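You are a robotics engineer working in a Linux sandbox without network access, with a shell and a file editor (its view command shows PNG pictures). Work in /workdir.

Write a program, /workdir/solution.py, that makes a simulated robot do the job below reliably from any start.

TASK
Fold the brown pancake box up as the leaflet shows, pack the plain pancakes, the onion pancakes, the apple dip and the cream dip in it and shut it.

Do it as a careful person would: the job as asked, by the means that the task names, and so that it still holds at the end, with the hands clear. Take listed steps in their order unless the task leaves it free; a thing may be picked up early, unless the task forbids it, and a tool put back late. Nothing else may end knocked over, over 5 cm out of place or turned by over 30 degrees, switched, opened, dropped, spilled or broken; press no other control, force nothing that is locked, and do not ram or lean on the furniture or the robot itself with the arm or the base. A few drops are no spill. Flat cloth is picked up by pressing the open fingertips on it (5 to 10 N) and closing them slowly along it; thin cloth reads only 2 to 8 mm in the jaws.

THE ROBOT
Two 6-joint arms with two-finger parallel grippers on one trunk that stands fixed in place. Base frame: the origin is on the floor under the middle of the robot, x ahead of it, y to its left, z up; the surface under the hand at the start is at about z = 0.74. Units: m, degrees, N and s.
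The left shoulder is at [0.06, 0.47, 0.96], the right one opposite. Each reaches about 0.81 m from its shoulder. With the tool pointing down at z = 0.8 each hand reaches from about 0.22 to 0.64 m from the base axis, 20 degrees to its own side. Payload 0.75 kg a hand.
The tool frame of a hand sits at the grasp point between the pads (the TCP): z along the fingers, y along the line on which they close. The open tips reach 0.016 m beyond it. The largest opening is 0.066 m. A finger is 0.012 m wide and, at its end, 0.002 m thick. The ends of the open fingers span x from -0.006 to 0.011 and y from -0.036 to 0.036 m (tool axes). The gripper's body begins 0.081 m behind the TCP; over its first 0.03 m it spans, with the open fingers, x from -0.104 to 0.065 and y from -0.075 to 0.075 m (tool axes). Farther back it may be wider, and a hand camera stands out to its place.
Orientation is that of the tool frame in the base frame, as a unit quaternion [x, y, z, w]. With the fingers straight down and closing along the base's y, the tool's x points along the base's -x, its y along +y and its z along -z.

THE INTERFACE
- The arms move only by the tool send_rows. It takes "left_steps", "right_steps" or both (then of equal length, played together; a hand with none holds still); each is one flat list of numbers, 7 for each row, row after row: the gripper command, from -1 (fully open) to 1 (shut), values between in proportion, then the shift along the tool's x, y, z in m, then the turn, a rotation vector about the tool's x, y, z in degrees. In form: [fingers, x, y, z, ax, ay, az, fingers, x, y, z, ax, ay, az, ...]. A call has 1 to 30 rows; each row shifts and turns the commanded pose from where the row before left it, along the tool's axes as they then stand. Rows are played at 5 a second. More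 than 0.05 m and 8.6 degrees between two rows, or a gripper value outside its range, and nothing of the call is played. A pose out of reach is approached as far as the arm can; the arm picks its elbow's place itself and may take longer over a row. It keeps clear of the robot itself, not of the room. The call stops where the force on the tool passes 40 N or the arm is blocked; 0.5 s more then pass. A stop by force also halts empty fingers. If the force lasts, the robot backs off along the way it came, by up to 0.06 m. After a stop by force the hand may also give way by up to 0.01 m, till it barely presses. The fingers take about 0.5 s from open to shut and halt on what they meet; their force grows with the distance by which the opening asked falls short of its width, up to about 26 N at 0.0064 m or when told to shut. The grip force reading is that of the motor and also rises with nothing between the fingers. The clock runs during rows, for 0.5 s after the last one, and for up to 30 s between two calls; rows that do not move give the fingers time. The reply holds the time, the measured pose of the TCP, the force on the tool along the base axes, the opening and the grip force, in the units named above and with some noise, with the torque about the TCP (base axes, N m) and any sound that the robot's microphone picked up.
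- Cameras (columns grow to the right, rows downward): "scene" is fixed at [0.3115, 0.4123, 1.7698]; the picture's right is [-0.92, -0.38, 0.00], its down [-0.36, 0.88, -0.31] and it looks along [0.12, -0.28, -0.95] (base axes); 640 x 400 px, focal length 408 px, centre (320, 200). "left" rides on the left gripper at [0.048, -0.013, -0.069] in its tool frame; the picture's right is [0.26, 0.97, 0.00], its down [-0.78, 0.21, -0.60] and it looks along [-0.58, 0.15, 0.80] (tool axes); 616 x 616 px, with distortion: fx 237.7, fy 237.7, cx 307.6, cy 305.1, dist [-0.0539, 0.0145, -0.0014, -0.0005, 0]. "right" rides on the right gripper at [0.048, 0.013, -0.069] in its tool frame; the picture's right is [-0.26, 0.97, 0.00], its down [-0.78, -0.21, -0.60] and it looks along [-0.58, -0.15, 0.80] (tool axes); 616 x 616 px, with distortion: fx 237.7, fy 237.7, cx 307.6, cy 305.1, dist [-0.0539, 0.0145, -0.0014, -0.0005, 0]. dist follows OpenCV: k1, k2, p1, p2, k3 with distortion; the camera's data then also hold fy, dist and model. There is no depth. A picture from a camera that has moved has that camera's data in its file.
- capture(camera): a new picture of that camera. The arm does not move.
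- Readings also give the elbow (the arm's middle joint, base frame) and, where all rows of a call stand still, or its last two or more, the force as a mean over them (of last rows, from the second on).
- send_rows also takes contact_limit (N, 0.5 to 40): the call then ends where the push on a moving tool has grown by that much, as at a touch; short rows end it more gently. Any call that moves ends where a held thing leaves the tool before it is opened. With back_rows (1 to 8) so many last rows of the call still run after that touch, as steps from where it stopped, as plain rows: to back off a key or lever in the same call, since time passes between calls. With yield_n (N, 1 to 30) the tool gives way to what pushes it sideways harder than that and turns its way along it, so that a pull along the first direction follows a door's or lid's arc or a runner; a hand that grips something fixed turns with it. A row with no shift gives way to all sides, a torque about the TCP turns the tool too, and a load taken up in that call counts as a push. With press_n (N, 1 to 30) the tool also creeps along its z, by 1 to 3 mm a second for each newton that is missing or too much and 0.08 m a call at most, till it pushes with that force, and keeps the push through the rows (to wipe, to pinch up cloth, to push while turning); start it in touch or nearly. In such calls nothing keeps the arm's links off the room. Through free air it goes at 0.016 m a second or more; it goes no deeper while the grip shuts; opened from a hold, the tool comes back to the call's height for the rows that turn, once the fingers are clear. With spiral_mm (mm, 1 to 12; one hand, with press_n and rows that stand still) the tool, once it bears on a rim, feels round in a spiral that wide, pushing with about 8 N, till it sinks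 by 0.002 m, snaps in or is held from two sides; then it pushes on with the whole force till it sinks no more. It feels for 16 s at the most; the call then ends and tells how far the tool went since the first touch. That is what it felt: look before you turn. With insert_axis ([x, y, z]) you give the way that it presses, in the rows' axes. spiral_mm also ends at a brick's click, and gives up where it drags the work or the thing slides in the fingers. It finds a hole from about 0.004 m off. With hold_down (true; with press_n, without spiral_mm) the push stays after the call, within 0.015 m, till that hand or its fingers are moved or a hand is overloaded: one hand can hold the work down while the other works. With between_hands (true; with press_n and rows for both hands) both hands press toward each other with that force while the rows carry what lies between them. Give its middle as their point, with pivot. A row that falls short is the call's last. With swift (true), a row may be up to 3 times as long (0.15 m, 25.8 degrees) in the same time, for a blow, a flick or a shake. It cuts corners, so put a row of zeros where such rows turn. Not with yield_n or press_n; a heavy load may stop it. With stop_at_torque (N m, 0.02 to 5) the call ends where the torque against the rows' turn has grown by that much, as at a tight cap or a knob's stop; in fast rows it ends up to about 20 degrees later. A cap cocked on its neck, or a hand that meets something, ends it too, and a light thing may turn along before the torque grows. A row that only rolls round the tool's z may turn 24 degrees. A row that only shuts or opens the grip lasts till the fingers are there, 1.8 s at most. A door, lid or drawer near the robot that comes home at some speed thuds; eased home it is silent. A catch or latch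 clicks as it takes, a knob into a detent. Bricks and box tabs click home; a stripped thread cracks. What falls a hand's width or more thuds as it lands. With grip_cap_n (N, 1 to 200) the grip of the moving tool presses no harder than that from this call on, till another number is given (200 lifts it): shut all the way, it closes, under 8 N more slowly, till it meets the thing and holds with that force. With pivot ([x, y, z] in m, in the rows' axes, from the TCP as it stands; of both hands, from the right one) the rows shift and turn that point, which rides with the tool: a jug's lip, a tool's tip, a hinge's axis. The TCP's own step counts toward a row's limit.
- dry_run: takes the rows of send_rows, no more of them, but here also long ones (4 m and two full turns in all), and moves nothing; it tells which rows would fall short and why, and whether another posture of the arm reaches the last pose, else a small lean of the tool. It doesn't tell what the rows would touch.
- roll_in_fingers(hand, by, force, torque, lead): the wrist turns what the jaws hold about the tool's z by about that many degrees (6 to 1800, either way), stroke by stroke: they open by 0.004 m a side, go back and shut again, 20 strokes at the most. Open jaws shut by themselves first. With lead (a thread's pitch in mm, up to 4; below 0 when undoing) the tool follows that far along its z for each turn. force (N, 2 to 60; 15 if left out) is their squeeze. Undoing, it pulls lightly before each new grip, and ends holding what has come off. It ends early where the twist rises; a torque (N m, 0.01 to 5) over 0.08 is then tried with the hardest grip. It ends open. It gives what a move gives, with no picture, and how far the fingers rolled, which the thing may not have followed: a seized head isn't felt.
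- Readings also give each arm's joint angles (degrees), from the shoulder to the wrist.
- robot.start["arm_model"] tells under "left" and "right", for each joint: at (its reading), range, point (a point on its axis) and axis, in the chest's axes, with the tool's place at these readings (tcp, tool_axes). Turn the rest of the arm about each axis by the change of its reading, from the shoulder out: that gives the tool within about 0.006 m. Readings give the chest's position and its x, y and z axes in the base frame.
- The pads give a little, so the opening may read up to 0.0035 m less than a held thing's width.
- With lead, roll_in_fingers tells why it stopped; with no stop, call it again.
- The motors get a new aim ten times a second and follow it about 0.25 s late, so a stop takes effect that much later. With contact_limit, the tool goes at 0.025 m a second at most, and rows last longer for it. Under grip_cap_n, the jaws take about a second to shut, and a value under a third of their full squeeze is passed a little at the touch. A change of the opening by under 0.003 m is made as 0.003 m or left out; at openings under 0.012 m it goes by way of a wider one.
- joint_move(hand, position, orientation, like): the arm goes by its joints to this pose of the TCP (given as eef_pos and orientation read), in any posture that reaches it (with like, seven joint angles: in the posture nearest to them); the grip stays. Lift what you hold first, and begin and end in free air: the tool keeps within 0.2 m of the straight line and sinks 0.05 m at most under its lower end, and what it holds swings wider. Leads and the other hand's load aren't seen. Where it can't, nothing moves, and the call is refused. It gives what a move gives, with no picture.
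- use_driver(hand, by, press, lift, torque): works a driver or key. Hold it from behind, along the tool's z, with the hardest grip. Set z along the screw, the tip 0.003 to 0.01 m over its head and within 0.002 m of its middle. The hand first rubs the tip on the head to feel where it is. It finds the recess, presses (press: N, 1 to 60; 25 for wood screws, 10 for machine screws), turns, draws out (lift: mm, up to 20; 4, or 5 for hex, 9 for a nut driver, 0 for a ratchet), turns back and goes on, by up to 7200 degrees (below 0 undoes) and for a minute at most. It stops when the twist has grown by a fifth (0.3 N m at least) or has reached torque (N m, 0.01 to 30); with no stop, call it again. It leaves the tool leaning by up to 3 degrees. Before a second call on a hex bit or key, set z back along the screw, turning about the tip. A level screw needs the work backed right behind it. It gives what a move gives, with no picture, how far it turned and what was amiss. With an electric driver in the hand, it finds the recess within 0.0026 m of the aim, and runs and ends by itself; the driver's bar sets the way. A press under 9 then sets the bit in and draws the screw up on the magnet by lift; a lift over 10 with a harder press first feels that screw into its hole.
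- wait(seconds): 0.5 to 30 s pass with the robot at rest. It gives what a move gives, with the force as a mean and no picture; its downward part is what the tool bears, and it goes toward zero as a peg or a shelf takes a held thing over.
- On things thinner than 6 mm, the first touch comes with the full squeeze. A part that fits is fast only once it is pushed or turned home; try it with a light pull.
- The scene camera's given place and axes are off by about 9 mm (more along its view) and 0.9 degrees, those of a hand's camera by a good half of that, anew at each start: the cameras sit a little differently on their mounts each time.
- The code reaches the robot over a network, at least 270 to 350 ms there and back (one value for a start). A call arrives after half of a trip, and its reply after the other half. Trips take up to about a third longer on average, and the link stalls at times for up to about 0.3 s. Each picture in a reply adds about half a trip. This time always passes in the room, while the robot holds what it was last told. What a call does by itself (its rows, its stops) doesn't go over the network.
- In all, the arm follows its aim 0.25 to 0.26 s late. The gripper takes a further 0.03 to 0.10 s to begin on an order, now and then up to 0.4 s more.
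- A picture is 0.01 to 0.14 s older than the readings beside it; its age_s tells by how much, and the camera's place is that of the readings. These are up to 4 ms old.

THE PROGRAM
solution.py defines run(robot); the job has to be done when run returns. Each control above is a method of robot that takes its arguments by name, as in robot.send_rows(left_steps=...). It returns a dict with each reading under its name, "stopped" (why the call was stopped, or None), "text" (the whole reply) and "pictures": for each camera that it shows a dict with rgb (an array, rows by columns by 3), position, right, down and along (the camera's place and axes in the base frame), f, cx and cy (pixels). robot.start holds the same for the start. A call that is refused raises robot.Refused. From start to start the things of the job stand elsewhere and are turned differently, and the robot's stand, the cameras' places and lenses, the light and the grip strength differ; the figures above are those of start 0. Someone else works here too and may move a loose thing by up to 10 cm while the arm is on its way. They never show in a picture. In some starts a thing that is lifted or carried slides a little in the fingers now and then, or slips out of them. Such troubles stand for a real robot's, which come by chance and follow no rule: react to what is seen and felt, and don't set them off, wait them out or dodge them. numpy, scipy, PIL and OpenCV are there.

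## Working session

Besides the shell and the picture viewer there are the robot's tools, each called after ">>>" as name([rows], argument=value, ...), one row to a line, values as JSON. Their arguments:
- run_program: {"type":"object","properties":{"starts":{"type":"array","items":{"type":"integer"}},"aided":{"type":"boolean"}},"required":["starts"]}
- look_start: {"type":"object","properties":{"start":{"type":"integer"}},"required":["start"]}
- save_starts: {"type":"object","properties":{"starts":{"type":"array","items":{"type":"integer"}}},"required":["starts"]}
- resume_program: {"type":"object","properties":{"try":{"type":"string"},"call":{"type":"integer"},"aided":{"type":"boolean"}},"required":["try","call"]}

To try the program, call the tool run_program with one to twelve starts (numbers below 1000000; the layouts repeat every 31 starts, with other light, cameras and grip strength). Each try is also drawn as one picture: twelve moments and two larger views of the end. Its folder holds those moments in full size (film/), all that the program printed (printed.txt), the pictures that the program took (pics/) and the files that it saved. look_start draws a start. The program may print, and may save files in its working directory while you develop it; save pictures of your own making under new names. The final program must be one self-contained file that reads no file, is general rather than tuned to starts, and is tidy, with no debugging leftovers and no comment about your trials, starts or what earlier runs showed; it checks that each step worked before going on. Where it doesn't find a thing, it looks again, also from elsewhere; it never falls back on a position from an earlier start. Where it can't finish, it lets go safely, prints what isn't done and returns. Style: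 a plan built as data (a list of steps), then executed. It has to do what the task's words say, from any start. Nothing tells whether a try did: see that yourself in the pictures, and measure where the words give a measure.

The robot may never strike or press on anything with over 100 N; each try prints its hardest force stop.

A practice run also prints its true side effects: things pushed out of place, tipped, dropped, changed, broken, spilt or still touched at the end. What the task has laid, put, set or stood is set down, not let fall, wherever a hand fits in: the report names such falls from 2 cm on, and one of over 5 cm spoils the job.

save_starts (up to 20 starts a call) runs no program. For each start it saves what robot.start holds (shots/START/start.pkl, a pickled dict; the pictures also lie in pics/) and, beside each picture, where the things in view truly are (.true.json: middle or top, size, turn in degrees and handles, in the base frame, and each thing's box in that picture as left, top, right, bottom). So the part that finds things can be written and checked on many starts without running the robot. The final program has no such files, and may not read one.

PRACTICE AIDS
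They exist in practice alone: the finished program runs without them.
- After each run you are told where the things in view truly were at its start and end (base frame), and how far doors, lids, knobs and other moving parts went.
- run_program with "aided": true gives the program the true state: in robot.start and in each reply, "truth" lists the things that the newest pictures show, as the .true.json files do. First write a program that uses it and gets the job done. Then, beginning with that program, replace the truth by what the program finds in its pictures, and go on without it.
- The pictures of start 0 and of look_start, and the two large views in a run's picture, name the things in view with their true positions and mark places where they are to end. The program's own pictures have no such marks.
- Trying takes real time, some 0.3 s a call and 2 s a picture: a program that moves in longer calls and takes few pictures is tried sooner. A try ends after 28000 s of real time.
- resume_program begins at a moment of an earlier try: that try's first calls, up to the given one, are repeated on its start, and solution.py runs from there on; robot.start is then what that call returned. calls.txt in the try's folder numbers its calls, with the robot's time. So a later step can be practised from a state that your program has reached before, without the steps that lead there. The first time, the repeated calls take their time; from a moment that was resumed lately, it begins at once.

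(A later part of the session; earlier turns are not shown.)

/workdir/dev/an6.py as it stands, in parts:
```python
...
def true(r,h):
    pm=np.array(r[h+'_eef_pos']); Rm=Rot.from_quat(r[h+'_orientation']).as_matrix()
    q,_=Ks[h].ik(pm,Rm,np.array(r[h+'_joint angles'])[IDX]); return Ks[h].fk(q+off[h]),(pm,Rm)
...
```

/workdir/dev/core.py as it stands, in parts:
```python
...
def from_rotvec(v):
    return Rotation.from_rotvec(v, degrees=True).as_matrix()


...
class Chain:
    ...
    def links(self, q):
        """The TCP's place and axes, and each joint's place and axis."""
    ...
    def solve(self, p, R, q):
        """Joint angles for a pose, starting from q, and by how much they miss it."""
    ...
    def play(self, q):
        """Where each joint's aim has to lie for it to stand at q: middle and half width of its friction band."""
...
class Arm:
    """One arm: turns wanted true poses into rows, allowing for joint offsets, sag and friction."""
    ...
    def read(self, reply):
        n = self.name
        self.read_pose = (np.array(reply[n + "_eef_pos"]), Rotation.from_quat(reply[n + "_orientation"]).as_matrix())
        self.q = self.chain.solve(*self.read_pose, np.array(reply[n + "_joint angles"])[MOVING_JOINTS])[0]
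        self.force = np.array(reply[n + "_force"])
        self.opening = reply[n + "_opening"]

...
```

```bash
cd /workdir; cat > dev/an9.py <<'E'
import sys,pickle
exec(open('dev/core.py').read())
np.set_printoptions(precision=2,suppress=True,linewidth=200)
def dump(run,h,a,b):
    L=pickle.load(open(f'runs/{run}/log.pkl','rb')); st=L[0][2]; A=Arm(h,st); p,R=A.read_pose
    for i,(n,kw,r) in enumerate(L):
        if n=='joint_move' and kw['hand']==h: p=np.array(kw['position']); R=Rotation.from_quat(kw['orientation']).as_matrix()
        if n!='send_rows' or h+'_steps' not in kw: continue
        for row in np.reshape(kw[h+'_steps'],(-1,7)): p=p+R@row[1:4]; R=R@from_rotvec(row[4:])
        A.read(r)
        if r['stopped']: p,R=A.read_pose
        qc,_=A.chain.solve(p,R,A.q); pp,RR,pts,ax=A.chain.links(A.q)
        tau=(np.cross(pp-pts,r[h+'_force'])*ax).sum(1)+ax@r[h+'_moment']
        if a<=i<=b: print(i,'e',qc-A.q-A.chain.play(A.q)[0],'tau',-tau,'F',r[h+'_force'],'M',r[h+'_moment'],A.q.round(0))
dump('006_start13','left',7,27); print(); dump('009_start13','left',8,20); print(); dump('004_start13','left',36,44)
E
python3 dev/an9.py
```

```text
7 e [ 0.31  0.48 -0.12  0.51 -0.37 -0.44] tau [-0.66  0.62 -1.61  0.53 -1.59  0.05] F [-4.0, -1.1, 6.3] M [-0.28, 0.0, -0.15] [-24.  31. 135.  66.  61. -80.]
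8 e [ 0.01  0.69 -0.37  0.1  -0.06 -0.28] tau [-0.53  0.48 -1.53  0.56 -1.32  0.04] F [-3.9, -0.7, 5.5] M [-0.21, 0.01, -0.13] [-24.  33. 135.  67.  60. -81.]
9 e [ 0.1   0.65 -0.53  0.06 -0.2   0.04] tau [-0.3   0.96 -1.41  0.52 -1.52 -0.02] F [-3.8, 0.2, 7.6] M [-0.18, 0.1, -0.15] [-24.  34. 135.  67.  60. -82.]
10 e [ 0.27  0.99 -0.6   0.12 -0.47 -0.4 ] tau [-0.5   2.23 -2.51  0.99 -2.33 -0.03] F [-7.4, 0.1, 15.2] M [0.37, 0.19, -0.14] [-24.  34. 135.  67.  60. -82.]
11 e [ 2.27  0.29  0.35  1.45 -0.88 -1.55] tau [ 3.44  2.35  0.84  0.53  0.05 -0.08] F [-3.8, 13.9, 9.2] M [0.11, 0.26, -0.22] [-24.  34. 135.  68.  60. -81.]
12 e [ 2.25  0.34  0.36  0.92 -0.53 -1.43] tau [ 2.68  2.05  0.68  0.39 -0.01 -0.01] F [-3.0, 10.8, 7.9] M [0.14, 0.16, -0.18] [-23.  33. 135.  70.  60. -81.]
13 e [ 2.28  0.18  0.5   0.84 -0.49 -1.14] tau [ 2.93  2.56  1.63  0.07  0.11 -0.01] F [-0.5, 11.5, 8.3] M [0.2, 0.25, -0.29] [-22.  33. 135.  70.  59. -82.]
14 e [ 0.17  0.15  0.44  0.18 -0.44 -0.37] tau [ 0.45  1.17  0.95 -0.35 -0.59  0.01] F [2.0, 1.6, 3.5] M [-0.24, 0.05, -0.15] [-20.  33. 135.  72.  59. -83.]
15 e [ 0.32  0.08  0.58  0.27 -0.54 -0.74] tau [ 0.5   1.38  1.58 -0.64 -0.5   0.  ] F [3.8, 1.2, 3.1] M [-0.22, 0.06, -0.14] [-18.  33. 136.  74.  59. -82.]
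17 e [-1.11  0.56 -0.52 -0.35 -0.32 -0.02] tau [-2.1   0.29 -2.81  0.28 -2.09 -0.08] F [-4.2, -7.8, 7.1] M [0.03, -0.03, 0.2] [-27.  34. 133.  63.  62. -81.]
18 e [ 0.03 -0.18  0.09 -0.02  0.45 -0.18] tau [ 0.96 -1.06  2.21 -0.59  2.29  0.  ] F [5.7, 2.3, -9.5] M [0.22, -0.07, 0.15] [-28.  27. 134.  61.  64. -76.]
19 e [ 0.23 -0.37  0.2  -0.07 -0.36  0.2 ] tau [ 0.91 -0.87  1.93 -0.49  1.33 -0.05] F [6.4, 1.6, -7.3] M [-0.22, 0.03, 0.01] [-12.  15. 142.  65.  45. -63.]
22 e [ 0.27  0.38 -0.22 -0.35 -0.13  0.12] tau [-0.16  0.91 -0.46  0.2  -0.9   0.1 ] F [-2.2, 0.8, 5.3] M [-0.25, 0.03, -0.19] [ -9.  20. 142.  71.  42. -68.]
23 e [ 0.12  0.43 -0.12  0.21 -0.3  -0.02] tau [-0.71  0.67 -0.91  0.2  -1.17  0.06] F [-2.8, -1.3, 5.0] M [-0.21, 0.02, -0.13] [ -9.  21. 142.  71.  41. -70.]
24 e [ 0.23  0.58 -0.22  0.4  -0.41 -0.27] tau [-0.36  1.08 -1.28  0.33 -1.22 -0.01] F [-4.2, 0.3, 7.8] M [-0.1, 0.12, -0.1] [ -9.  22. 142.  72.  41. -70.]
25 e [ 0.6   0.96 -0.3   0.58 -0.76 -0.96] tau [ 0.2   2.79 -1.91  0.5  -1.57 -0.17] F [-7.7, 2.8, 17.1] M [0.41, 0.28, 0.06] [-10.  22. 142.  73.  41. -71.]
26 e [ 2.51  1.04 -0.3   1.54 -0.72 -2.02] tau [ 2.84  4.59 -2.06  1.12 -0.99 -0.13] F [-11.2, 14.6, 26.4] M [0.48, 0.61, -0.23] [ -9.  22. 142.  74.  41. -69.]
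27 e [ 3.22  1.19 -0.51  1.67 -0.63 -2.12] tau [ 3.73  4.86 -2.95  1.5  -0.63 -0.16] F [-14.4, 18.8, 29.5] M [0.67, 0.7, -0.22] [ -9.  22. 142.  74.  40. -69.]

9 e [ 0.01  0.67 -0.45  0.05 -0.16 -0.39] tau [-0.37  0.4  -1.42  0.51 -1.17  0.01] F [-3.7, -0.1, 5.0] M [-0.24, 0.05, -0.12] [-21.  31. 136.  69.  57. -80.]
10 e [ 0.85  0.37  0.31  0.22 -0.09 -0.38] tau [ 1.25  1.06  1.56 -0.25  0.22  0.1 ] F [2.3, 4.7, 1.7] M [-0.13, 0.01, -0.21] [-20.  31. 136.  70.  57. -80.]
11 e [ 1.45  0.23  0.41  0.3  -0.1  -0.56] tau [ 2.05  1.35  2.12 -0.3   0.6   0.09] F [2.7, 7.5, 1.9] M [-0.06, 0.05, -0.23] [-20.  31. 136.  71.  56. -80.]
12 e [ 1.53 -0.58  0.34  0.09  0.37  0.24] tau [ 2.58 -1.17  2.29 -0.21  2.64  0.02] F [3.8, 8.6, -9.7] M [-0.02, 0.03, -0.08] [-20.  31. 137.  71.  56. -80.]
13 e [ 1.5  -0.34  0.29  0.06  0.72  0.16] tau [ 2.86 -0.95  2.26 -0.11  2.79  0.01] F [3.3, 9.6, -8.7] M [0.17, 0.05, -0.05] [-20.  29. 137.  70.  56. -79.]
15 e [ 2.05 -0.75  0.59  0.61  0.48  0.11] tau [ 2.81 -0.67  1.84  0.17  2.79  0.07] F [1.8, 9.7, -6.9] M [0.5, 0.03, -0.05] [-20.  28. 137.  70.  57. -78.]
16 e [ 2.38 -0.56  0.39  0.57  0.53  0.07] tau [ 3.76 -0.12  2.77  0.07  2.8   0.16] F [3.9, 13.5, -5.5] M [0.24, 0.13, -0.38] [-17.  27. 138.  73.  56. -77.]
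18 e [ 2.29  0.08  0.37  0.7   0.36 -0.44] tau [ 3.8  -0.31  2.15  0.24  2.61  0.17] F [3.1, 13.6, -4.9] M [0.16, 0.11, -0.38] [-14.  24. 139.  74.  56. -75.]
20 e [-0.14  0.51 -0.37 -0.44  0.05  0.08] tau [-0.78  0.38 -2.02  0.52 -1.08 -0.08] F [-5.0, -2.4, 5.6] M [0.23, 0.02, 0.15] [-23.  31. 136.  67.  58. -79.]

36 e [-0.01  1.02 -0.02  0.16 -0.14 -0.12] tau [-0.24  1.83  1.54 -0.21  0.19 -0.1 ] F [1.1, -2.2, 4.2] M [0.15, 0.22, 0.1] [ 43.  29. 110.  -0.  42.  43.]
37 e [-0.    1.08 -0.11  0.16 -0.1  -0.11] tau [-0.13  2.49  1.06 -0.17 -0.28 -0.09] F [-0.4, -0.4, 7.0] M [0.15, 0.22, 0.09] [ 43.  30. 110.  -0.  40.  43.]
38 e [ 0.01  1.77 -0.11  0.17 -0.8  -0.11] tau [-0.16  6.44  0.88 -0.16 -1.69 -0.06] F [-4.8, 3.7, 20.6] M [0.26, 0.38, 0.06] [ 43.  30. 110.  -0.  40.  43.]
39 e [-0.03  2.49 -0.13  0.29 -1.41 -0.13] tau [ 0.34  8.52 -0.62  0.1  -3.31 -0.01] F [-9.2, 9.7, 30.0] M [0.41, 0.45, 0.01] [ 43.  30. 110.  -0.  40.  43.]
40 e [ 0.    0.99  0.29  0.02 -0.01  0.  ] tau [ 0.36  0.64  0.46  0.04 -0.03 -0.04] F [1.1, 0.1, 1.7] M [0.08, 0.17, 0.04] [ 43.  30. 110.  -1.  40.  43.]
41 e [-0.14  1.64  0.4   0.25 -0.61 -0.2 ] tau [-0.17  3.01 -0.59 -0.16 -1.5  -0.06] F [-4.5, 3.4, 11.4] M [0.21, 0.32, 0.06] [ 43.  30. 110.  -1.  40.  44.]
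42 e [-0.13  2.33  0.42  0.12 -1.24 -0.08] tau [-0.24  6.24 -0.91 -0.03 -2.69  0.01] F [-8.6, 7.2, 22.6] M [0.35, 0.3, -0.01] [ 43.  30. 110.  -1.  40.  44.]
43 e [-0.1   1.63  0.41  0.13 -0.52 -0.06] tau [-0.08  3.02 -2.01  0.08 -2.04  0.07] F [-7.8, 7.2, 12.8] M [-0.01, -0.1, -0.07] [ 43.  30. 110.  -1.  40.  44.]
44 e [-0.02  0.93  0.43  0.02 -0.1   0.09] tau [-0.06 -0.25 -1.18  0.09 -0.49  0.06] F [-2.6, 2.4, 0.6] M [-0.1, -0.21, -0.06] [ 43.  30. 110.  -1.  40.  43.]
```

```bash
cd /workdir && ls dev runs && cat dev/core.py
```

```text
dev:
an1.py
an2.py
an3.py
an4.py
an5.py
an6.py
an7.py
an8.py
an9.py
cam.py
core.py
e1.py
e2.py
e3.py
exp.py
flat.py
kin.py
lib0.py
log.py
mock.py
mont.py

runs:
002_start2
003_start13
004_start13
005_start13
005_start19
006_start13
007_start13
008_start13
009_start13
010_start13
011_start13
import numpy as np
import cv2
from scipy.ndimage import map_coordinates
from scipy.optimize import least_squares
from scipy.spatial.transform import Rotation

TABLE = 0.740
UP = np.array([0.0, 0.0, 1.0])
HANDS = ("left", "right")
MOVING_JOINTS = [0, 1, 3, 4, 5, 6]
JOINT_GIVE = np.array([0.13, 0.119, 0.152, 0.4, 0.18, 0.4])
FULL_GAP = 0.066
TIP = np.array([0.0025, 0.0, 0.016])


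class Trouble(Exception):
    """A step could not be done."""


def unit(v):
    v = np.asarray(v, float)
    return v / np.linalg.norm(v)


def turn(axis, degrees):
    x, y, z = unit(axis)
    k = np.array([[0, -z, y], [z, 0, -x], [-y, x, 0]])
    a = np.radians(degrees)
    return np.eye(3) + np.sin(a) * k + (1 - np.cos(a)) * k @ k


def rotvec(R):
    return Rotation.from_matrix(R).as_rotvec(degrees=True)


def from_rotvec(v):
    return Rotation.from_rotvec(v, degrees=True).as_matrix()


def orthonormal(M):
    u, _, v = np.linalg.svd(M)
    return u @ v


def frame(z, y):
    """Tool axes with the fingers along z, closing as nearly as possible along y."""
    z = unit(z)
    y = unit(np.asarray(y, float) - z * np.dot(y, z))
    return np.column_stack([np.cross(y, z), y, z])


class Chain:
    """Kinematics of one arm."""

    def __init__(self, model, chest):
        self.at = np.array(model["at"])[MOVING_JOINTS]
        self.points = np.array(model["point"])[MOVING_JOINTS] + chest
        self.axes = np.array([unit(a) for a in np.array(model["axis"])[MOVING_JOINTS]])
        self.limits = np.array(model["range"])[MOVING_JOINTS]
        self.tcp = np.array(model["tcp"]) + chest
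        self.tool = orthonormal(np.array(model["tool_axes"]).T)

    def links(self, q):
        """The TCP's place and axes, and each joint's place and axis."""
        R, t = np.eye(3), np.zeros(3)
        points, axes = np.zeros((6, 3)), np.zeros((6, 3))
        for i in range(6):
            points[i], axes[i] = R @ self.points[i] + t, R @ self.axes[i]
            R = R @ turn(self.axes[i], q[i] - self.at[i])
            t = points[i] - R @ self.points[i]
        return R @ self.tcp + t, R @ self.tool, points, axes

    def pose(self, q):
        return self.links(q)[:2]

    def solve(self, p, R, q):
        """Joint angles for a pose, starting from q, and by how much they miss it."""
        q = np.array(q, float)
        for _ in range(60):
            here, axes_now, points, axes = self.links(q)
            miss = np.r_[p - here, 0.2 * np.radians(rotvec(R @ axes_now.T))]
            if np.linalg.norm(miss) < 1e-5:
                break
            J = np.hstack([np.cross(axes, here - points), 0.2 * axes]).T
            step = np.degrees(np.linalg.solve(J.T @ J + 1e-6 * np.eye(6), J.T @ miss))
            q = np.clip(q + step * min(1, 20 / np.abs(step).max()), *self.limits.T)
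        return q, np.linalg.norm(miss)

    def give(self, q, force):
        """By how much the joints' aims have to lead for the fingertips to push with this force."""
        p, R, points, axes = self.links(q)
        return (np.cross(p + R @ TIP - points, force) * axes).sum(1) * JOINT_GIVE

    def play(self, q):
        """Where each joint's aim has to lie for it to stand at q: middle and half width of its friction band."""
        p, R, points, axes = self.links(q)
        load = np.zeros(6)
        masses = [(6, p + R @ [-0.01, 0, -0.11], 0.9), (4, points[3], 0.7), (2, (points[1] + 2 * points[2]) / 3, 0.8)]
        for n, place, kg in masses:
            load[:n] += (np.cross(place - points[:n], -9.81 * kg * UP) * axes[:n]).sum(1)
        sag = np.array([0, -0.166, 0.109, 0, 0.024, 0]) + np.array([0, -0.119, -0.152, -0.436, -0.182, 0]) * load
        band = np.array([0.147, 0.141, 0.28, 0.14, 0.19, 0.13]) + np.array([0, 0.075, 0, 0, 0, 0]) * np.abs(load)
        return sag, band


class Arm:
    """One arm: turns wanted true poses into rows, allowing for joint offsets, sag and friction."""

    def __init__(self, name, start):
        self.name = name
        self.chain = Chain(start["arm_model"][name], np.array(start["chest position"]))
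        self.offsets = np.zeros(6)
        self.trim = np.zeros(3)
        self.grip = -1.0
        self.read(start)
        self.resync(self.read_pose)

    def read(self, reply):
        n = self.name
        self.read_pose = (np.array(reply[n + "_eef_pos"]), Rotation.from_quat(reply[n + "_orientation"]).as_matrix())
        self.q = self.chain.solve(*self.read_pose, np.array(reply[n + "_joint angles"])[MOVING_JOINTS])[0]
        self.force = np.array(reply[n + "_force"])
        self.opening = reply[n + "_opening"]

    def resync(self, aim):
        self.aim, self.q_goal, self.lean, self.lead = aim, self.q.copy(), np.zeros(6), np.zeros(6)

    @property
    def pose(self):
        return self.chain.pose(self.q + self.offsets)

    @property
    def goal(self):
        return self.chain.pose(self.q_goal + self.offsets)

    def row(self, p, R, grip, push=None):
        q, miss = self.chain.solve(p, R, self.q_goal + self.offsets)
        if miss > 0.002:
            raise Trouble(f"the {self.name} arm does not reach {np.round(p, 3)}")
        q = q - self.offsets
        lead = np.zeros(6) if push is None else self.chain.give(q, push)
        self.lean = np.clip(self.lean + (q + lead - self.q_goal - self.lead) / 0.12, -1, 1)
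        self.lead = lead
        sag, band = self.chain.play(q)
        aim_p, aim_R = self.chain.pose(q + lead + sag + band * self.lean)
        aim_p = aim_p + self.trim
        old_p, old_R = self.aim
        self.aim, self.q_goal, self.grip = (aim_p, aim_R), q, grip
        return [grip, *(old_R.T @ (aim_p - old_p)), *rotvec(old_R.T @ aim_R)]


def between(a, b, step, degrees=6.0):
    """Poses (place, axes) from a, left out, to b."""
    swing = rotvec(b[1] @ a[1].T)
    n = max(1, int(np.ceil(max(np.linalg.norm(b[0] - a[0]) / step, np.linalg.norm(swing) / degrees))))
    return [(a[0] + (b[0] - a[0]) * k / n, from_rotvec(swing * k / n) @ a[1]) for k in range(1, n + 1)]
```

```bash
cd /workdir && cat dev/exp.py dev/e3.py dev/log.py mk.sh dev/mock.py
```

```text
import pickle
np.set_printoptions(precision=3,suppress=True,linewidth=200)
def gap2g(gap): return float(np.clip(1-2*gap/FULL_GAP,-1,1))
class X:
    def __init__(s,robot,offs=None):
        s.r=robot; s.arm={h:Arm(h,robot.start) for h in HANDS}; s.last=robot.start; s.T={}; s.upd(robot.start)
        for h in HANDS:
            if offs: s.arm[h].offsets=np.array(offs[h])
            s.arm[h].grip=gap2g(s.arm[h].opening) if s.arm[h].opening<0.064 else -1.0
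    def upd(s,r):
        s.seen=[]
        for t in r.get('truth',[]): n=t['name'].replace('brown pancake box','').strip() or 'box'; s.T[n]=t; s.seen.append(n)
    def box(s):
        b=s.T['box']; return np.array([*b['centre'][:2],TABLE]),turn(UP,b['yaw'])
    def take(s,r):
        s.last=r; s.upd(r)
        for a in s.arm.values(): a.read(r)
        if r['stopped']: print('STOP',r['stopped'][:200])
    def sync(s,h,p,R):
        a=s.arm[h]; q,m=a.chain.solve(p,R,a.q+a.offsets); pose=a.chain.pose(q-a.offsets)
        s.take(s.r.joint_move(hand=h,position=list(pose[0]),orientation=list(Rotation.from_matrix(pose[1]).as_quat()))); a.resync(pose)
    def play(s,paths,**kw):
        n=max(len(v) for v in paths.values())
        for i in range(0,n,30):
            args={}
            for h,v in paths.items():
                v=v+[v[-1]]*(n-len(v)); args[h+'_steps']=[float(x) for w in v[i:i+30] for x in s.arm[h].row(*w)]
            s.take(s.r.send_rows(**args,**kw))
            if s.last['stopped']:
                for h in paths: s.arm[h].resync(s.arm[h].read_pose)
                return False
        return True
    def go(s,h,p,R=None,g=None,at=(0,0,0),step=0.02,hold=0,say=None,push=None,**kw):
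        a=s.arm[h]; p0,R0=a.goal; R=R0 if R is None else R; g=a.grip if g is None else g; at=np.array(at,float)
        path=[(pp-RR@at,RR,g,push) for pp,RR in between((p0+R0@at,R0),(np.array(p,float),R),step)]
        s.play({h:path+path[-1:]*hold},**kw)
        if say is not None: s.rep(h,at,say)
    def low(s,R,gap):
        c=np.array([[x,y,0.016] for x in (-0.0025,0.0075) for y in (-gap/2,gap/2)]); z=c@R[2]; w=z<z.min()+0.0005
        return c[w].mean(0)
    def press(s,h,x,y,R,gap,N=8,z=3):
        at=s.low(R,gap); s.go(h,s.W(x,y,z+25),R,g=gap2g(gap),at=at)
        s.go(h,s.W(x,y,z+4),at=at,step=0.005,say=''); s.go(h,s.W(x,y,z),at=at,step=0.002)
        a=s.arm[h]; s.play({h:[(*a.goal,a.grip,-UP*N*k/3) for k in (1,2,3,3)]}); s.rep(h,at,'pressed')
    def rep(s,h,at,say=''):
        a=s.arm[h]; p,R=a.pose; pg,Rg=a.goal; c,B=s.B
        print(f"{s.last['clock']:.0f} {say} {h[0]} at {(B.T@(p+R@at-c)*1e3).round(1)} err {(B.T@(p+R@at-pg-Rg@at)*1e3).round(1)} F {(B.T@a.force).round(0)} op {a.opening*1e3:.1f} |",s.state())
    def state(s):
        c,B=s.B; b=s.T['box']
        return f"box {(B.T@(np.array(b['centre'])-c)*1e3).round(0)} y{b['yaw']:.0f} t{b['tilt']} "+' '.join(f"{''.join(w[0] for w in n.split())}={s.T[n]['now']:.0f}" for n in s.seen if abs(s.T[n].get('now',0))>0.5)
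    def pic(s,*cams):
        for c in cams: s.upd(s.r.capture(camera=c))
    def W(s,x,y,z): return s.B[0]+s.B[1]@np.array([x,y,z])*1e-3
    def D(s,az,el):
        a,e=np.radians([az,el]); return s.B[1]@np.array([np.cos(a)*np.cos(e),np.sin(a)*np.cos(e),-np.sin(e)])
OFF13={'left':[0.43,0.19,-0.03,-2.93,2.31,4.06],'right':[-0.5,-0.22,-0.04,0.82,0.94,2.19]}
def run(robot):
    robot=Logged(robot)
    try: main(robot)
    finally: robot.save()
def main(robot):
    x=X(robot,OFF13); x.B=x.box()
    x.sync('right',x.W(200,0,200),frame(-UP,[0,1,0]))
    x.sync('left',x.W(-200,0,200),frame(-UP,[0,1,0]))
    Rh=frame(x.D(155,52),x.D(155+90,0)*-1)
    x.press('right',60,0,Rh,0.05,N=11)
    x.B=x.box()
    low=TIP+[0,0.033,0]
    R=frame(x.D(0,65),-UP)
    x.go('left',x.W(-250,0,30),R,at=low)
    x.pic('left')
    x.go('left',x.W(-245,0,1.5),at=low,step=0.004,say='down')
    x.go('left',x.W(-236,0,1.5),at=low,step=0.002,say='in')
    x.go('left',x.W(-236,0,1.5),at=low,step=0.002,push=x.D(0,0)*5,hold=1,say='in')
    def arc(a0,a1,r=66,N=5,hx=-170,el=None):
        path=[]
        for a in np.linspace(a0,a1,int(abs(a1-a0)/3)+2)[1:]:
            t=np.radians(a); Rr=frame(x.D(0,max(65,min(a,100)) if el is None else el),-x.D(0,0)-0.2*UP)
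            path.append((x.W(hx-r*np.cos(t),0,1.5+r*np.sin(t))-Rr@low,Rr,-1,x.D(0,a)*N))
        x.play({'left':path}); x.rep('left',low,f'arc {a1}')
    arc(0,15); arc(15,30); arc(30,45); arc(45,60); x.pic('left')
    x.go('left',x.W(-225,0,75),at=low,step=0.004,say='off')
    x.upd(robot.wait(seconds=5)); print(x.state()); x.pic('left')
    x.upd(robot.wait(seconds=10)); print(x.state())
import pickle
class Logged:
    def __init__(s,robot):
        s._r=robot; s.start=robot.start; s.Refused=robot.Refused; s.log=[('start',{},s._strip(robot.start))]
    def _strip(s,r): return r
    def __getattr__(s,name):
        f=getattr(s._r,name)
        def call(**kw):
            r=f(**kw); s.log.append((name,kw,s._strip(r))); return r
        return call
    def save(s): pickle.dump(s.log,open('log.pkl','wb'))
#!/bin/bash
cat dev/core.py dev/log.py dev/exp.py "$@" > solution.py; python3 -m py_compile solution.py
import sys,pickle,json,copy,numpy as np,runpy,os
from scipy.spatial.transform import Rotation as Rot
G=runpy.run_path('/workdir/solution.py')
class Refused(Exception): pass
class Mock:
    Refused=Refused
    def __init__(s,n,start=None):
        s.start=start or pickle.load(open(f'/workdir/shots/{n}/start.pkl','rb'))
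        if start is None:
            d={}
            for c in ['scene','left','right']:
                for t in json.load(open(f'/workdir/shots/{n}/pics/000_{c}.true.json'))['things']: d[t['name']]=t
            s.start['truth']=list(d.values())
        s.st={k:v for k,v in s.start.items()}; s.ch={h:G['Chain'](s.start['arm_model'][h],np.array(s.start['chest position'])) for h in ('left','right')}
        s.cmd={h:(np.array(s.st[h+'_eef_pos']),Rot.from_quat(s.st[h+'_orientation']).as_matrix()) for h in s.ch}
        s.q={h:np.array(s.st[h+'_joint angles'])[[0,1,3,4,5,6]] for h in s.ch}; s.calls=0
    def put(s,h,p,R,like=None):
        q,m=s.ch[h].solve(p,R,s.q[h] if like is None else like)
        if m>0.002: print('MOCK: out of reach',h,p,m,q.round(0))
        if like is None and np.abs(q-s.q[h]).max()>25: print('MOCK: joint jump',h,s.calls,s.q[h].round(0),q.round(0))
        s.q[h]=q; s.cmd[h]=(p,R); qq=q-s.ch[h].play(q)[0]; p,R=s.ch[h].pose(qq)
        s.st[h+'_eef_pos']=list(p); s.st[h+'_orientation']=list(Rot.from_matrix(R).as_quat()); s.st[h+'_joint angles']=list(np.insert(qq,2,0))
    def send_rows(s,**kw):
        s.calls+=1
        for h in s.ch:
            if h+'_steps' in kw:
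                rows=np.reshape(kw[h+'_steps'],(-1,7)); assert len(rows)<=30
                for r in rows:
                    assert np.linalg.norm(r[1:4])<=0.05 and np.linalg.norm(r[4:])<=8.6,r
                    p,R=s.cmd[h]; s.put(h,p+R@r[1:4],R@Rot.from_rotvec(r[4:],degrees=True).as_matrix()); s.st[h+'_opening']=(1-r[0])*0.033
        s.st['clock']+=0.8+0.2*len(rows); return dict(s.st)
    def joint_move(s,hand,position,orientation,like=None):
        s.put(hand,np.array(position),Rot.from_quat(orientation).as_matrix(),s.q[hand] if like is None else np.array(like)[[0,1,3,4,5,6]]); return dict(s.st)
    def capture(s,camera): return dict(stopped=None,pictures=s.start['pictures'],truth=s.start.get('truth',[]))
    def wait(s,seconds): return dict(s.st)
if __name__=='__main__':
    os.chdir('/tmp'); 
    if len(sys.argv)>2: m=Mock(0,{**pickle.load(open('/workdir/'+sys.argv[1]+'/log.pkl','rb'))[0][2],**[r for n,k,r in pickle.load(open('/workdir/'+sys.argv[1]+'/log.pkl','rb'))[:int(sys.argv[2])+1] if 'clock' in r][-1]})
    else: m=Mock(int(sys.argv[1]))
    import io,contextlib; f=io.StringIO()
    try:
        with contextlib.redirect_stdout(f): G['run'](m)
    finally:
        L=f.getvalue().splitlines(); print('\n'.join([l for l in L if 'MOCK' in l][:8]+L[-2:])); print('calls',m.calls,'clock',m.st['clock'])
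```

View /workdir/start0/pics/000_scene.png

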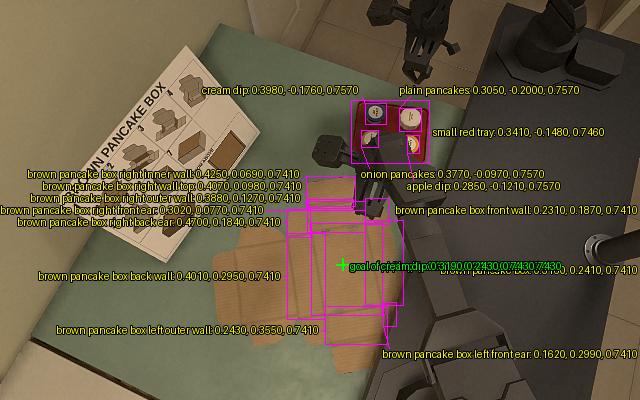

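```bash
cd /workdir && ls runs/011_start13 runs/011_start13/* | head -60; cat runs/011_start13/printed.txt; cat dev/an9.py; cat dev/flat.py dev/cam.py
```

```text
runs/011_start13/calls.txt
runs/011_start13/film.png
runs/011_start13/log.pkl
runs/011_start13/printed.txt
runs/011_start13/solution.py

runs/011_start13:
calls.txt
film
film.png
log.pkl
pics
printed.txt
solution.py

runs/011_start13/film:
00_0s.png
01_9s.png
02_9s.png
03_16s.png
04_22s.png
05_22s.png
06_28s.png
07_28s.png
08_39s.png
09_50s.png
10_50s.png
11_50s.png

runs/011_start13/pics:
000_left.json
000_left.png
000_right.json
000_right.png
000_scene.json
000_scene.png
010_left.json
010_left.png
020_left.json
020_left.png
024_left.json
024_left.png
10  r at [60.9 -1.5  5.5] err [ 0.9 -1.5 -1.5] F [10. -6.  5.] op 50.0 | box [0. 0. 1.] y-86 t0 
13 pressed r at [58.8 -0.1  4.6] err [-1.2 -0.1  1.6] F [-8.  6. 10.] op 50.0 | box [0. 0. 1.] y-86 t0 
19 down l at [-244.9   -3.1    1.1] err [ 0.1 -3.1 -0.4] F [-2. -4.  5.] op 65.9 | box [0. 0. 1.] y-86 t0 
21 in l at [-238.     0.3    2. ] err [-2.   0.3  0.5] F [-2. -6.  4.] op 65.9 | box [0. 0. 1.] y-86 t0 
22 in l at [-238.     0.3    1.6] err [-2.   0.3  0.1] F [-3. -5.  3.] op 65.9 | box [0. 0. 1.] y-86 t0 
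24 arc 15 l at [-233.4   -0.3   17.8] err [ 0.3 -0.3 -0.7] F [-0.  3. -8.] op 65.9 | box [0. 0. 1.] y-86 t0 
26 arc 30 l at [-227.1   -1.9   34.8] err [ 0.1 -1.9  0.3] F [ 0.  0. -8.] op 65.9 | box [0. 0. 1.] y-86 t0 
28 arc 45 l at [-216.9   -1.6   47. ] err [-0.2 -1.6 -1.1] F [ 0.  0. -8.] op 65.9 | box [0. 0. 1.] y-86 t0 
30 arc 60 l at [-202.3   -3.    57.1] err [ 0.7 -3.  -1.6] F [ 1.  2. -6.] op 65.9 | box [0. 0. 1.] y-86 t0 
33 off l at [-224.8   -1.1   75.6] err [ 0.2 -1.1  0.6] F [ 1.  1. -8.] op 65.9 | box [0. 0. 1.] y-86 t0 
box [0. 0. 1.] y-86 t0 
box [0. 0. 1.] y-86 t0 
import sys,pickle
exec(open('dev/core.py').read())
np.set_printoptions(precision=2,suppress=True,linewidth=200)
def dump(run,h,a,b):
    L=pickle.load(open(f'runs/{run}/log.pkl','rb')); st=L[0][2]; A=Arm(h,st); p,R=A.read_pose
    for i,(n,kw,r) in enumerate(L):
        if n=='joint_move' and kw['hand']==h: p=np.array(kw['position']); R=Rotation.from_quat(kw['orientation']).as_matrix()
        if n!='send_rows' or h+'_steps' not in kw: continue
        for row in np.reshape(kw[h+'_steps'],(-1,7)): p=p+R@row[1:4]; R=R@from_rotvec(row[4:])
        A.read(r)
        if r['stopped']: p,R=A.read_pose
        qc,_=A.chain.solve(p,R,A.q); pp,RR,pts,ax=A.chain.links(A.q)
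        tau=(np.cross(pp-pts,r[h+'_force'])*ax).sum(1)+ax@r[h+'_moment']
        if a<=i<=b: print(i,'e',qc-A.q-A.chain.play(A.q)[0],'tau',-tau,'F',r[h+'_force'],'M',r[h+'_moment'],A.q.round(0))
dump('006_start13','left',7,27); print(); dump('009_start13','left',8,20); print(); dump('004_start13','left',36,44)
import numpy as np, cv2
from scipy.optimize import least_squares
from scipy.ndimage import map_coordinates
from scipy.spatial.transform import Rotation as Rot
HALF=np.array([(0,-121),(7,-124),(10,-131),(100,-131),(143,-126.5),(165,-115),(165,-69),(166.3,-66),(235.5,-63.5),(235.5,63.5),(166.3,66),(165,69),(165,115),(143,126.5),(100,131),(92.5,132),(115,142),(135,165),(147,191),(147,242),(92.5,261),(88,266),(88,305),(83,318),(70,323.5),(0,323.5)],float)*1e-3
def outline(half=None):
    half=HALF if half is None else half
    return np.vstack([half,(half*[-1,1])[-2:0:-1]])
def samples(poly,step=0.004):
    P=[];N=[];I=[]
    for i,(a,b) in enumerate(zip(poly,np.roll(poly,-1,0))):
        L=np.linalg.norm(b-a); n=int(L/step)
        if n<2: continue
        for t in (np.arange(n)[:]+0.5)/n:
            P.append(a+(b-a)*t); N.append([(b-a)[1]/L,-(b-a)[0]/L]); I.append((i,t))
    return np.array(P),np.array(N),np.array(I)
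def chroma(rgb):
    f=cv2.GaussianBlur(rgb.astype(np.float32),(0,0),0.7); s=f.sum(2)
    return (f[...,0]-f[...,1])/(s+10),s/3,f
def find_edges(C,feat,P,N,reach,thr):
    ch,val,f=feat
    uv=C.project(P); t=C.project(P+np.cross([0,0,1],N)*1e-3)-uv; t/=np.linalg.norm(t,axis=1,keepdims=True)+1e-12
    n=np.c_[t[:,1],-t[:,0]]; n*=np.sign(((C.project(P+N*1e-3)-uv)*n).sum(1))[:,None]
    s=np.arange(-reach-4,reach+4.01,0.5); U=uv[:,None]+n[:,None]*s[None,:,None]
    c=map_coordinates(ch,[U[...,1],U[...,0]],order=1,cval=np.nan); v=map_coordinates(val,[U[...,1],U[...,0]],order=1,cval=0)
    out=[]
    for i in range(len(P)):
        if ((P[i]-C.p)@C.R)[2]<0.02: continue
        ci=c[i]; best=None
        for j in np.where((ci[6:-7]>thr)&(ci[7:-6]<=thr))[0]+6:
            if ci[j-6]>thr+0.025 and ci[j+6]<thr-0.02 and v[i,j+6]>50 and v[i,j-6]>45:
                mid=(ci[j-5]+ci[j+6])/2
                k=[k for k in range(j-4,j+5) if ci[k]>mid>=ci[k+1]]
                if not k: continue
                k=k[0]; d=s[k]+0.5*(ci[k]-mid)/(ci[k]-ci[k+1])
                if best is None or abs(d)<abs(best): best=d
        if best is not None: out.append((i,*(uv[i]+n[i]*best),*n[i]))
    return np.array(out).reshape(-1,5)
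def fit_cam(C,Rb,cb,half=None):
    P2,N2,I=samples(outline(half)); N=np.c_[N2,0*N2[:,0]]@Rb.T
    feat=chroma(C.rgb); p0,R0=C.p.copy(),C.R.copy(); x=np.zeros(6)
    def put(x): C.p=p0+x[:3]; C.R=Rot.from_rotvec(x[3:]).as_matrix()@R0
    for reach in (30,25,15,8,4,3):
        P=np.c_[P2,0*P2[:,0]]@Rb.T+cb; P[:,2]=np.where(((C.p-P)*N).sum(1)>0,0.7405,0.743)
        E=find_edges(C,feat,P,N,reach,0.06)
        if len(E)<20: return None
        ii=E[:,0].astype(int)
        def res(x):
            put(x); return np.r_[((C.project(P[ii])-E[:,1:3])*E[:,3:]).sum(1),x[:3]/0.02,x[3:]/0.1]
        r=least_squares(res,x,loss='soft_l1' if reach>8 else 'cauchy',f_scale=max(reach/6,0.7),x_scale=[1e-3]*3+[5e-3]*3); x=r.x; put(x)
    return dict(x=x,E=E,P=P[ii],I=I[ii],res=res(x)[:-6],p0=p0,R0=R0,J=r.jac)
import numpy as np, cv2
class Cam:
    def __init__(s,pic):
        s.rgb=pic['rgb']; s.p=np.array(pic['position'],float)
        U,_,V=np.linalg.svd(np.column_stack([pic['right'],pic['down'],pic['along']])); s.R=U@V
        s.f=np.array([pic['f'],pic.get('fy',pic['f'])]); s.c=np.array([pic['cx'],pic['cy']]); s.k=np.array(pic.get('dist',np.zeros(5)),float)
    def project(s,P):
        Q=(np.asarray(P)-s.p)@s.R; z=np.maximum(Q[...,2],1e-4); x=Q[...,0]/z; y=Q[...,1]/z
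        r2=np.minimum(x*x+y*y,6); k1,k2,p1,p2,k3=s.k; d=1+r2*(k1+r2*(k2+r2*k3))
        return np.stack([x*d+2*p1*x*y+p2*(r2+2*x*x),y*d+p1*(r2+2*y*y)+2*p2*x*y],-1)*s.f+s.c
    def rays(s,uv):
        K=np.array([[s.f[0],0,s.c[0]],[0,s.f[1],s.c[1]],[0,0,1]])
        n=cv2.undistortPointsIter(np.asarray(uv,float).reshape(-1,1,2),K,s.k,None,None,(3,30,1e-9)).reshape(-1,2)
        return np.c_[n,np.ones(len(n))]@s.R.T
    def onplane(s,uv,z):
        d=s.rays(uv); return s.p+d*((z-s.p[2])/d[:,2])[:,None]
```

```bash
cd /workdir && ls *.png /tmp/*.png 2>/dev/null; ls runs/002_start2/pics runs/003_start13/pics | head -60; python3 -c "
import json
t=json.load(open('shots/13/pics/000_scene.true.json'))
print(t.keys())
for x in t['things']: print(x)
"
```

```text
runs/002_start2/pics:
000_left.json
000_left.png
000_right.json
000_right.png
000_scene.json
000_scene.png
004_left.json
004_left.png
008_left.json
008_left.png
012_left.json
012_left.png
013_scene.json
013_scene.png
019_scene.json
019_scene.png
021_scene.json
021_scene.png
022_right.json
022_right.png

runs/003_start13/pics:
000_left.json
000_left.png
000_right.json
000_right.png
000_scene.json
000_scene.png
004_left.json
004_left.png
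010_left.json
010_left.png
016_left.json
016_left.png
022_left.json
022_left.png
028_left.json
028_left.png
034_left.json
034_left.png
040_left.json
040_left.png
046_left.json
046_left.png
052_left.json
052_left.png
058_left.json
058_left.png
064_left.json
064_left.png
070_left.json
070_left.png
076_left.json
076_left.png
082_left.json
082_left.png
088_left.json
088_left.png
094_left.json
dict_keys(['time_s', 'things'])
{'name': 'brown pancake box', 'centre': [0.341, 0.166, 0.741], 'size': [0.206, 0.138, 0.003], 'yaw': -86.0, 'tilt': 0, 'foot_top_z': [0.74, 0.743], 'box': [296, 217, 378, 311]}
{'name': 'plain pancakes', 'centre': [0.478, -0.209, 0.757], 'size': [0.057, 0.057, 0.026], 'yaw': 86.0, 'tilt': 0, 'foot_top_z': [0.744, 0.77], 'box': [351, 119, 371, 138]}
{'name': 'brown pancake box inside', 'top': [0.345, 0.166, 0.743], 'size': [0.162, 0.111], 'yaw': -86.0}
{'name': 'onion pancakes', 'centre': [0.578, -0.133, 0.757], 'size': [0.057, 0.057, 0.026], 'yaw': 86.0, 'tilt': 0, 'foot_top_z': [0.744, 0.77], 'box': [309, 122, 329, 143]}
{'name': 'apple dip', 'centre': [0.483, -0.127, 0.757], 'size': [0.055, 0.055, 0.027], 'yaw': 86.0, 'tilt': 0, 'foot_top_z': [0.744, 0.771], 'box': [337, 138, 353, 158]}
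{'name': 'cream dip', 'centre': [0.573, -0.215, 0.757], 'size': [0.055, 0.055, 0.027], 'yaw': 86.0, 'tilt': 0, 'foot_top_z': [0.744, 0.771], 'box': [325, 103, 344, 122]}
{'name': 'brown pancake box right front ear', 'centre': [0.251, 0.028, 0.741], 'handles': [[0.256, 0.003, 0.741]], 'moves': 'turns', 'axis': [-1.0, -0.07, 0.0], 'pivot': [0.247, 0.059, 0.741], 'now': -0.0, 'shut_open': [90.0, 0.0], 'box': [379, 227, 404, 250]}
{'name': 'brown pancake box front wall', 'centre': [0.241, 0.159, 0.741], 'moves': 'turns', 'axis': [-0.07, 1.0, 0.0], 'pivot': [0.272, 0.161, 0.741], 'now': 0.0, 'shut_open': [90.0, 0.0], 'box': [346, 240, 400, 322]}
{'name': 'brown pancake box right outer wall', 'centre': [0.35, 0.031, 0.741], 'moves': 'turns', 'axis': [-1.0, -0.07, 0.0], 'pivot': [0.348, 0.062, 0.741], 'now': 0.0, 'shut_open': [90.0, 0.0], 'box': [332, 197, 385, 239]}
{'name': 'brown pancake box right wall top', 'centre': [0.352, -0.004, 0.741], 'moves': 'turns', 'axis': [-1.0, -0.07, 0.0], 'pivot': [0.352, 0.0, 0.741], 'now': 0.0, 'shut_open': [90.0, 0.0], 'box': [343, 196, 378, 214]}
{'name': 'small red tray', 'centre': [0.528, -0.171, 0.746], 'size': [0.17, 0.2, 0.012], 'yaw': 86.0, 'tilt': 0, 'foot_top_z': [0.74, 0.752], 'box': [298, 98, 382, 170]}
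{'name': 'brown pancake box right inner wall', 'centre': [0.355, -0.038, 0.741], 'handles': [[0.356, -0.061, 0.741]], 'moves': 'turns', 'axis': [-1.0, -0.07, 0.0], 'pivot': [0.353, -0.007, 0.741], 'now': 0.0, 'shut_open': [90.0, 0.0], 'box': [344, 179, 385, 212]}
{'name': 'brown pancake box right back ear', 'centre': [0.449, 0.042, 0.741], 'handles': [[0.447, 0.016, 0.741]], 'moves': 'turns', 'axis': [-1.0, -0.07, 0.0], 'pivot': [0.449, 0.073, 0.741], 'now': 0.0, 'shut_open': [90.0, 0.0], 'box': [312, 191, 340, 217]}
{'name': 'brown pancake box back wall', 'centre': [0.441, 0.172, 0.741], 'moves': 'turns', 'axis': [0.07, -1.0, 0.0], 'pivot': [0.41, 0.17, 0.741], 'now': -0.0, 'shut_open': [90.0, 0.0], 'box': [275, 208, 331, 284]}
{'name': 'brown pancake box left front ear', 'centre': [0.233, 0.29, 0.741], 'handles': [[0.235, 0.316, 0.741]], 'moves': 'turns', 'axis': [1.0, 0.07, 0.0], 'pivot': [0.233, 0.258, 0.741], 'now': -0.0, 'shut_open': [90.0, 0.0], 'box': [336, 311, 368, 344]}
{'name': 'brown pancake box left outer wall', 'centre': [0.332, 0.3, 0.741], 'moves': 'turns', 'axis': [1.0, 0.07, 0.0], 'pivot': [0.334, 0.269, 0.741], 'now': 0.0, 'shut_open': [90.0, 0.0], 'box': [283, 286, 345, 336]}
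```

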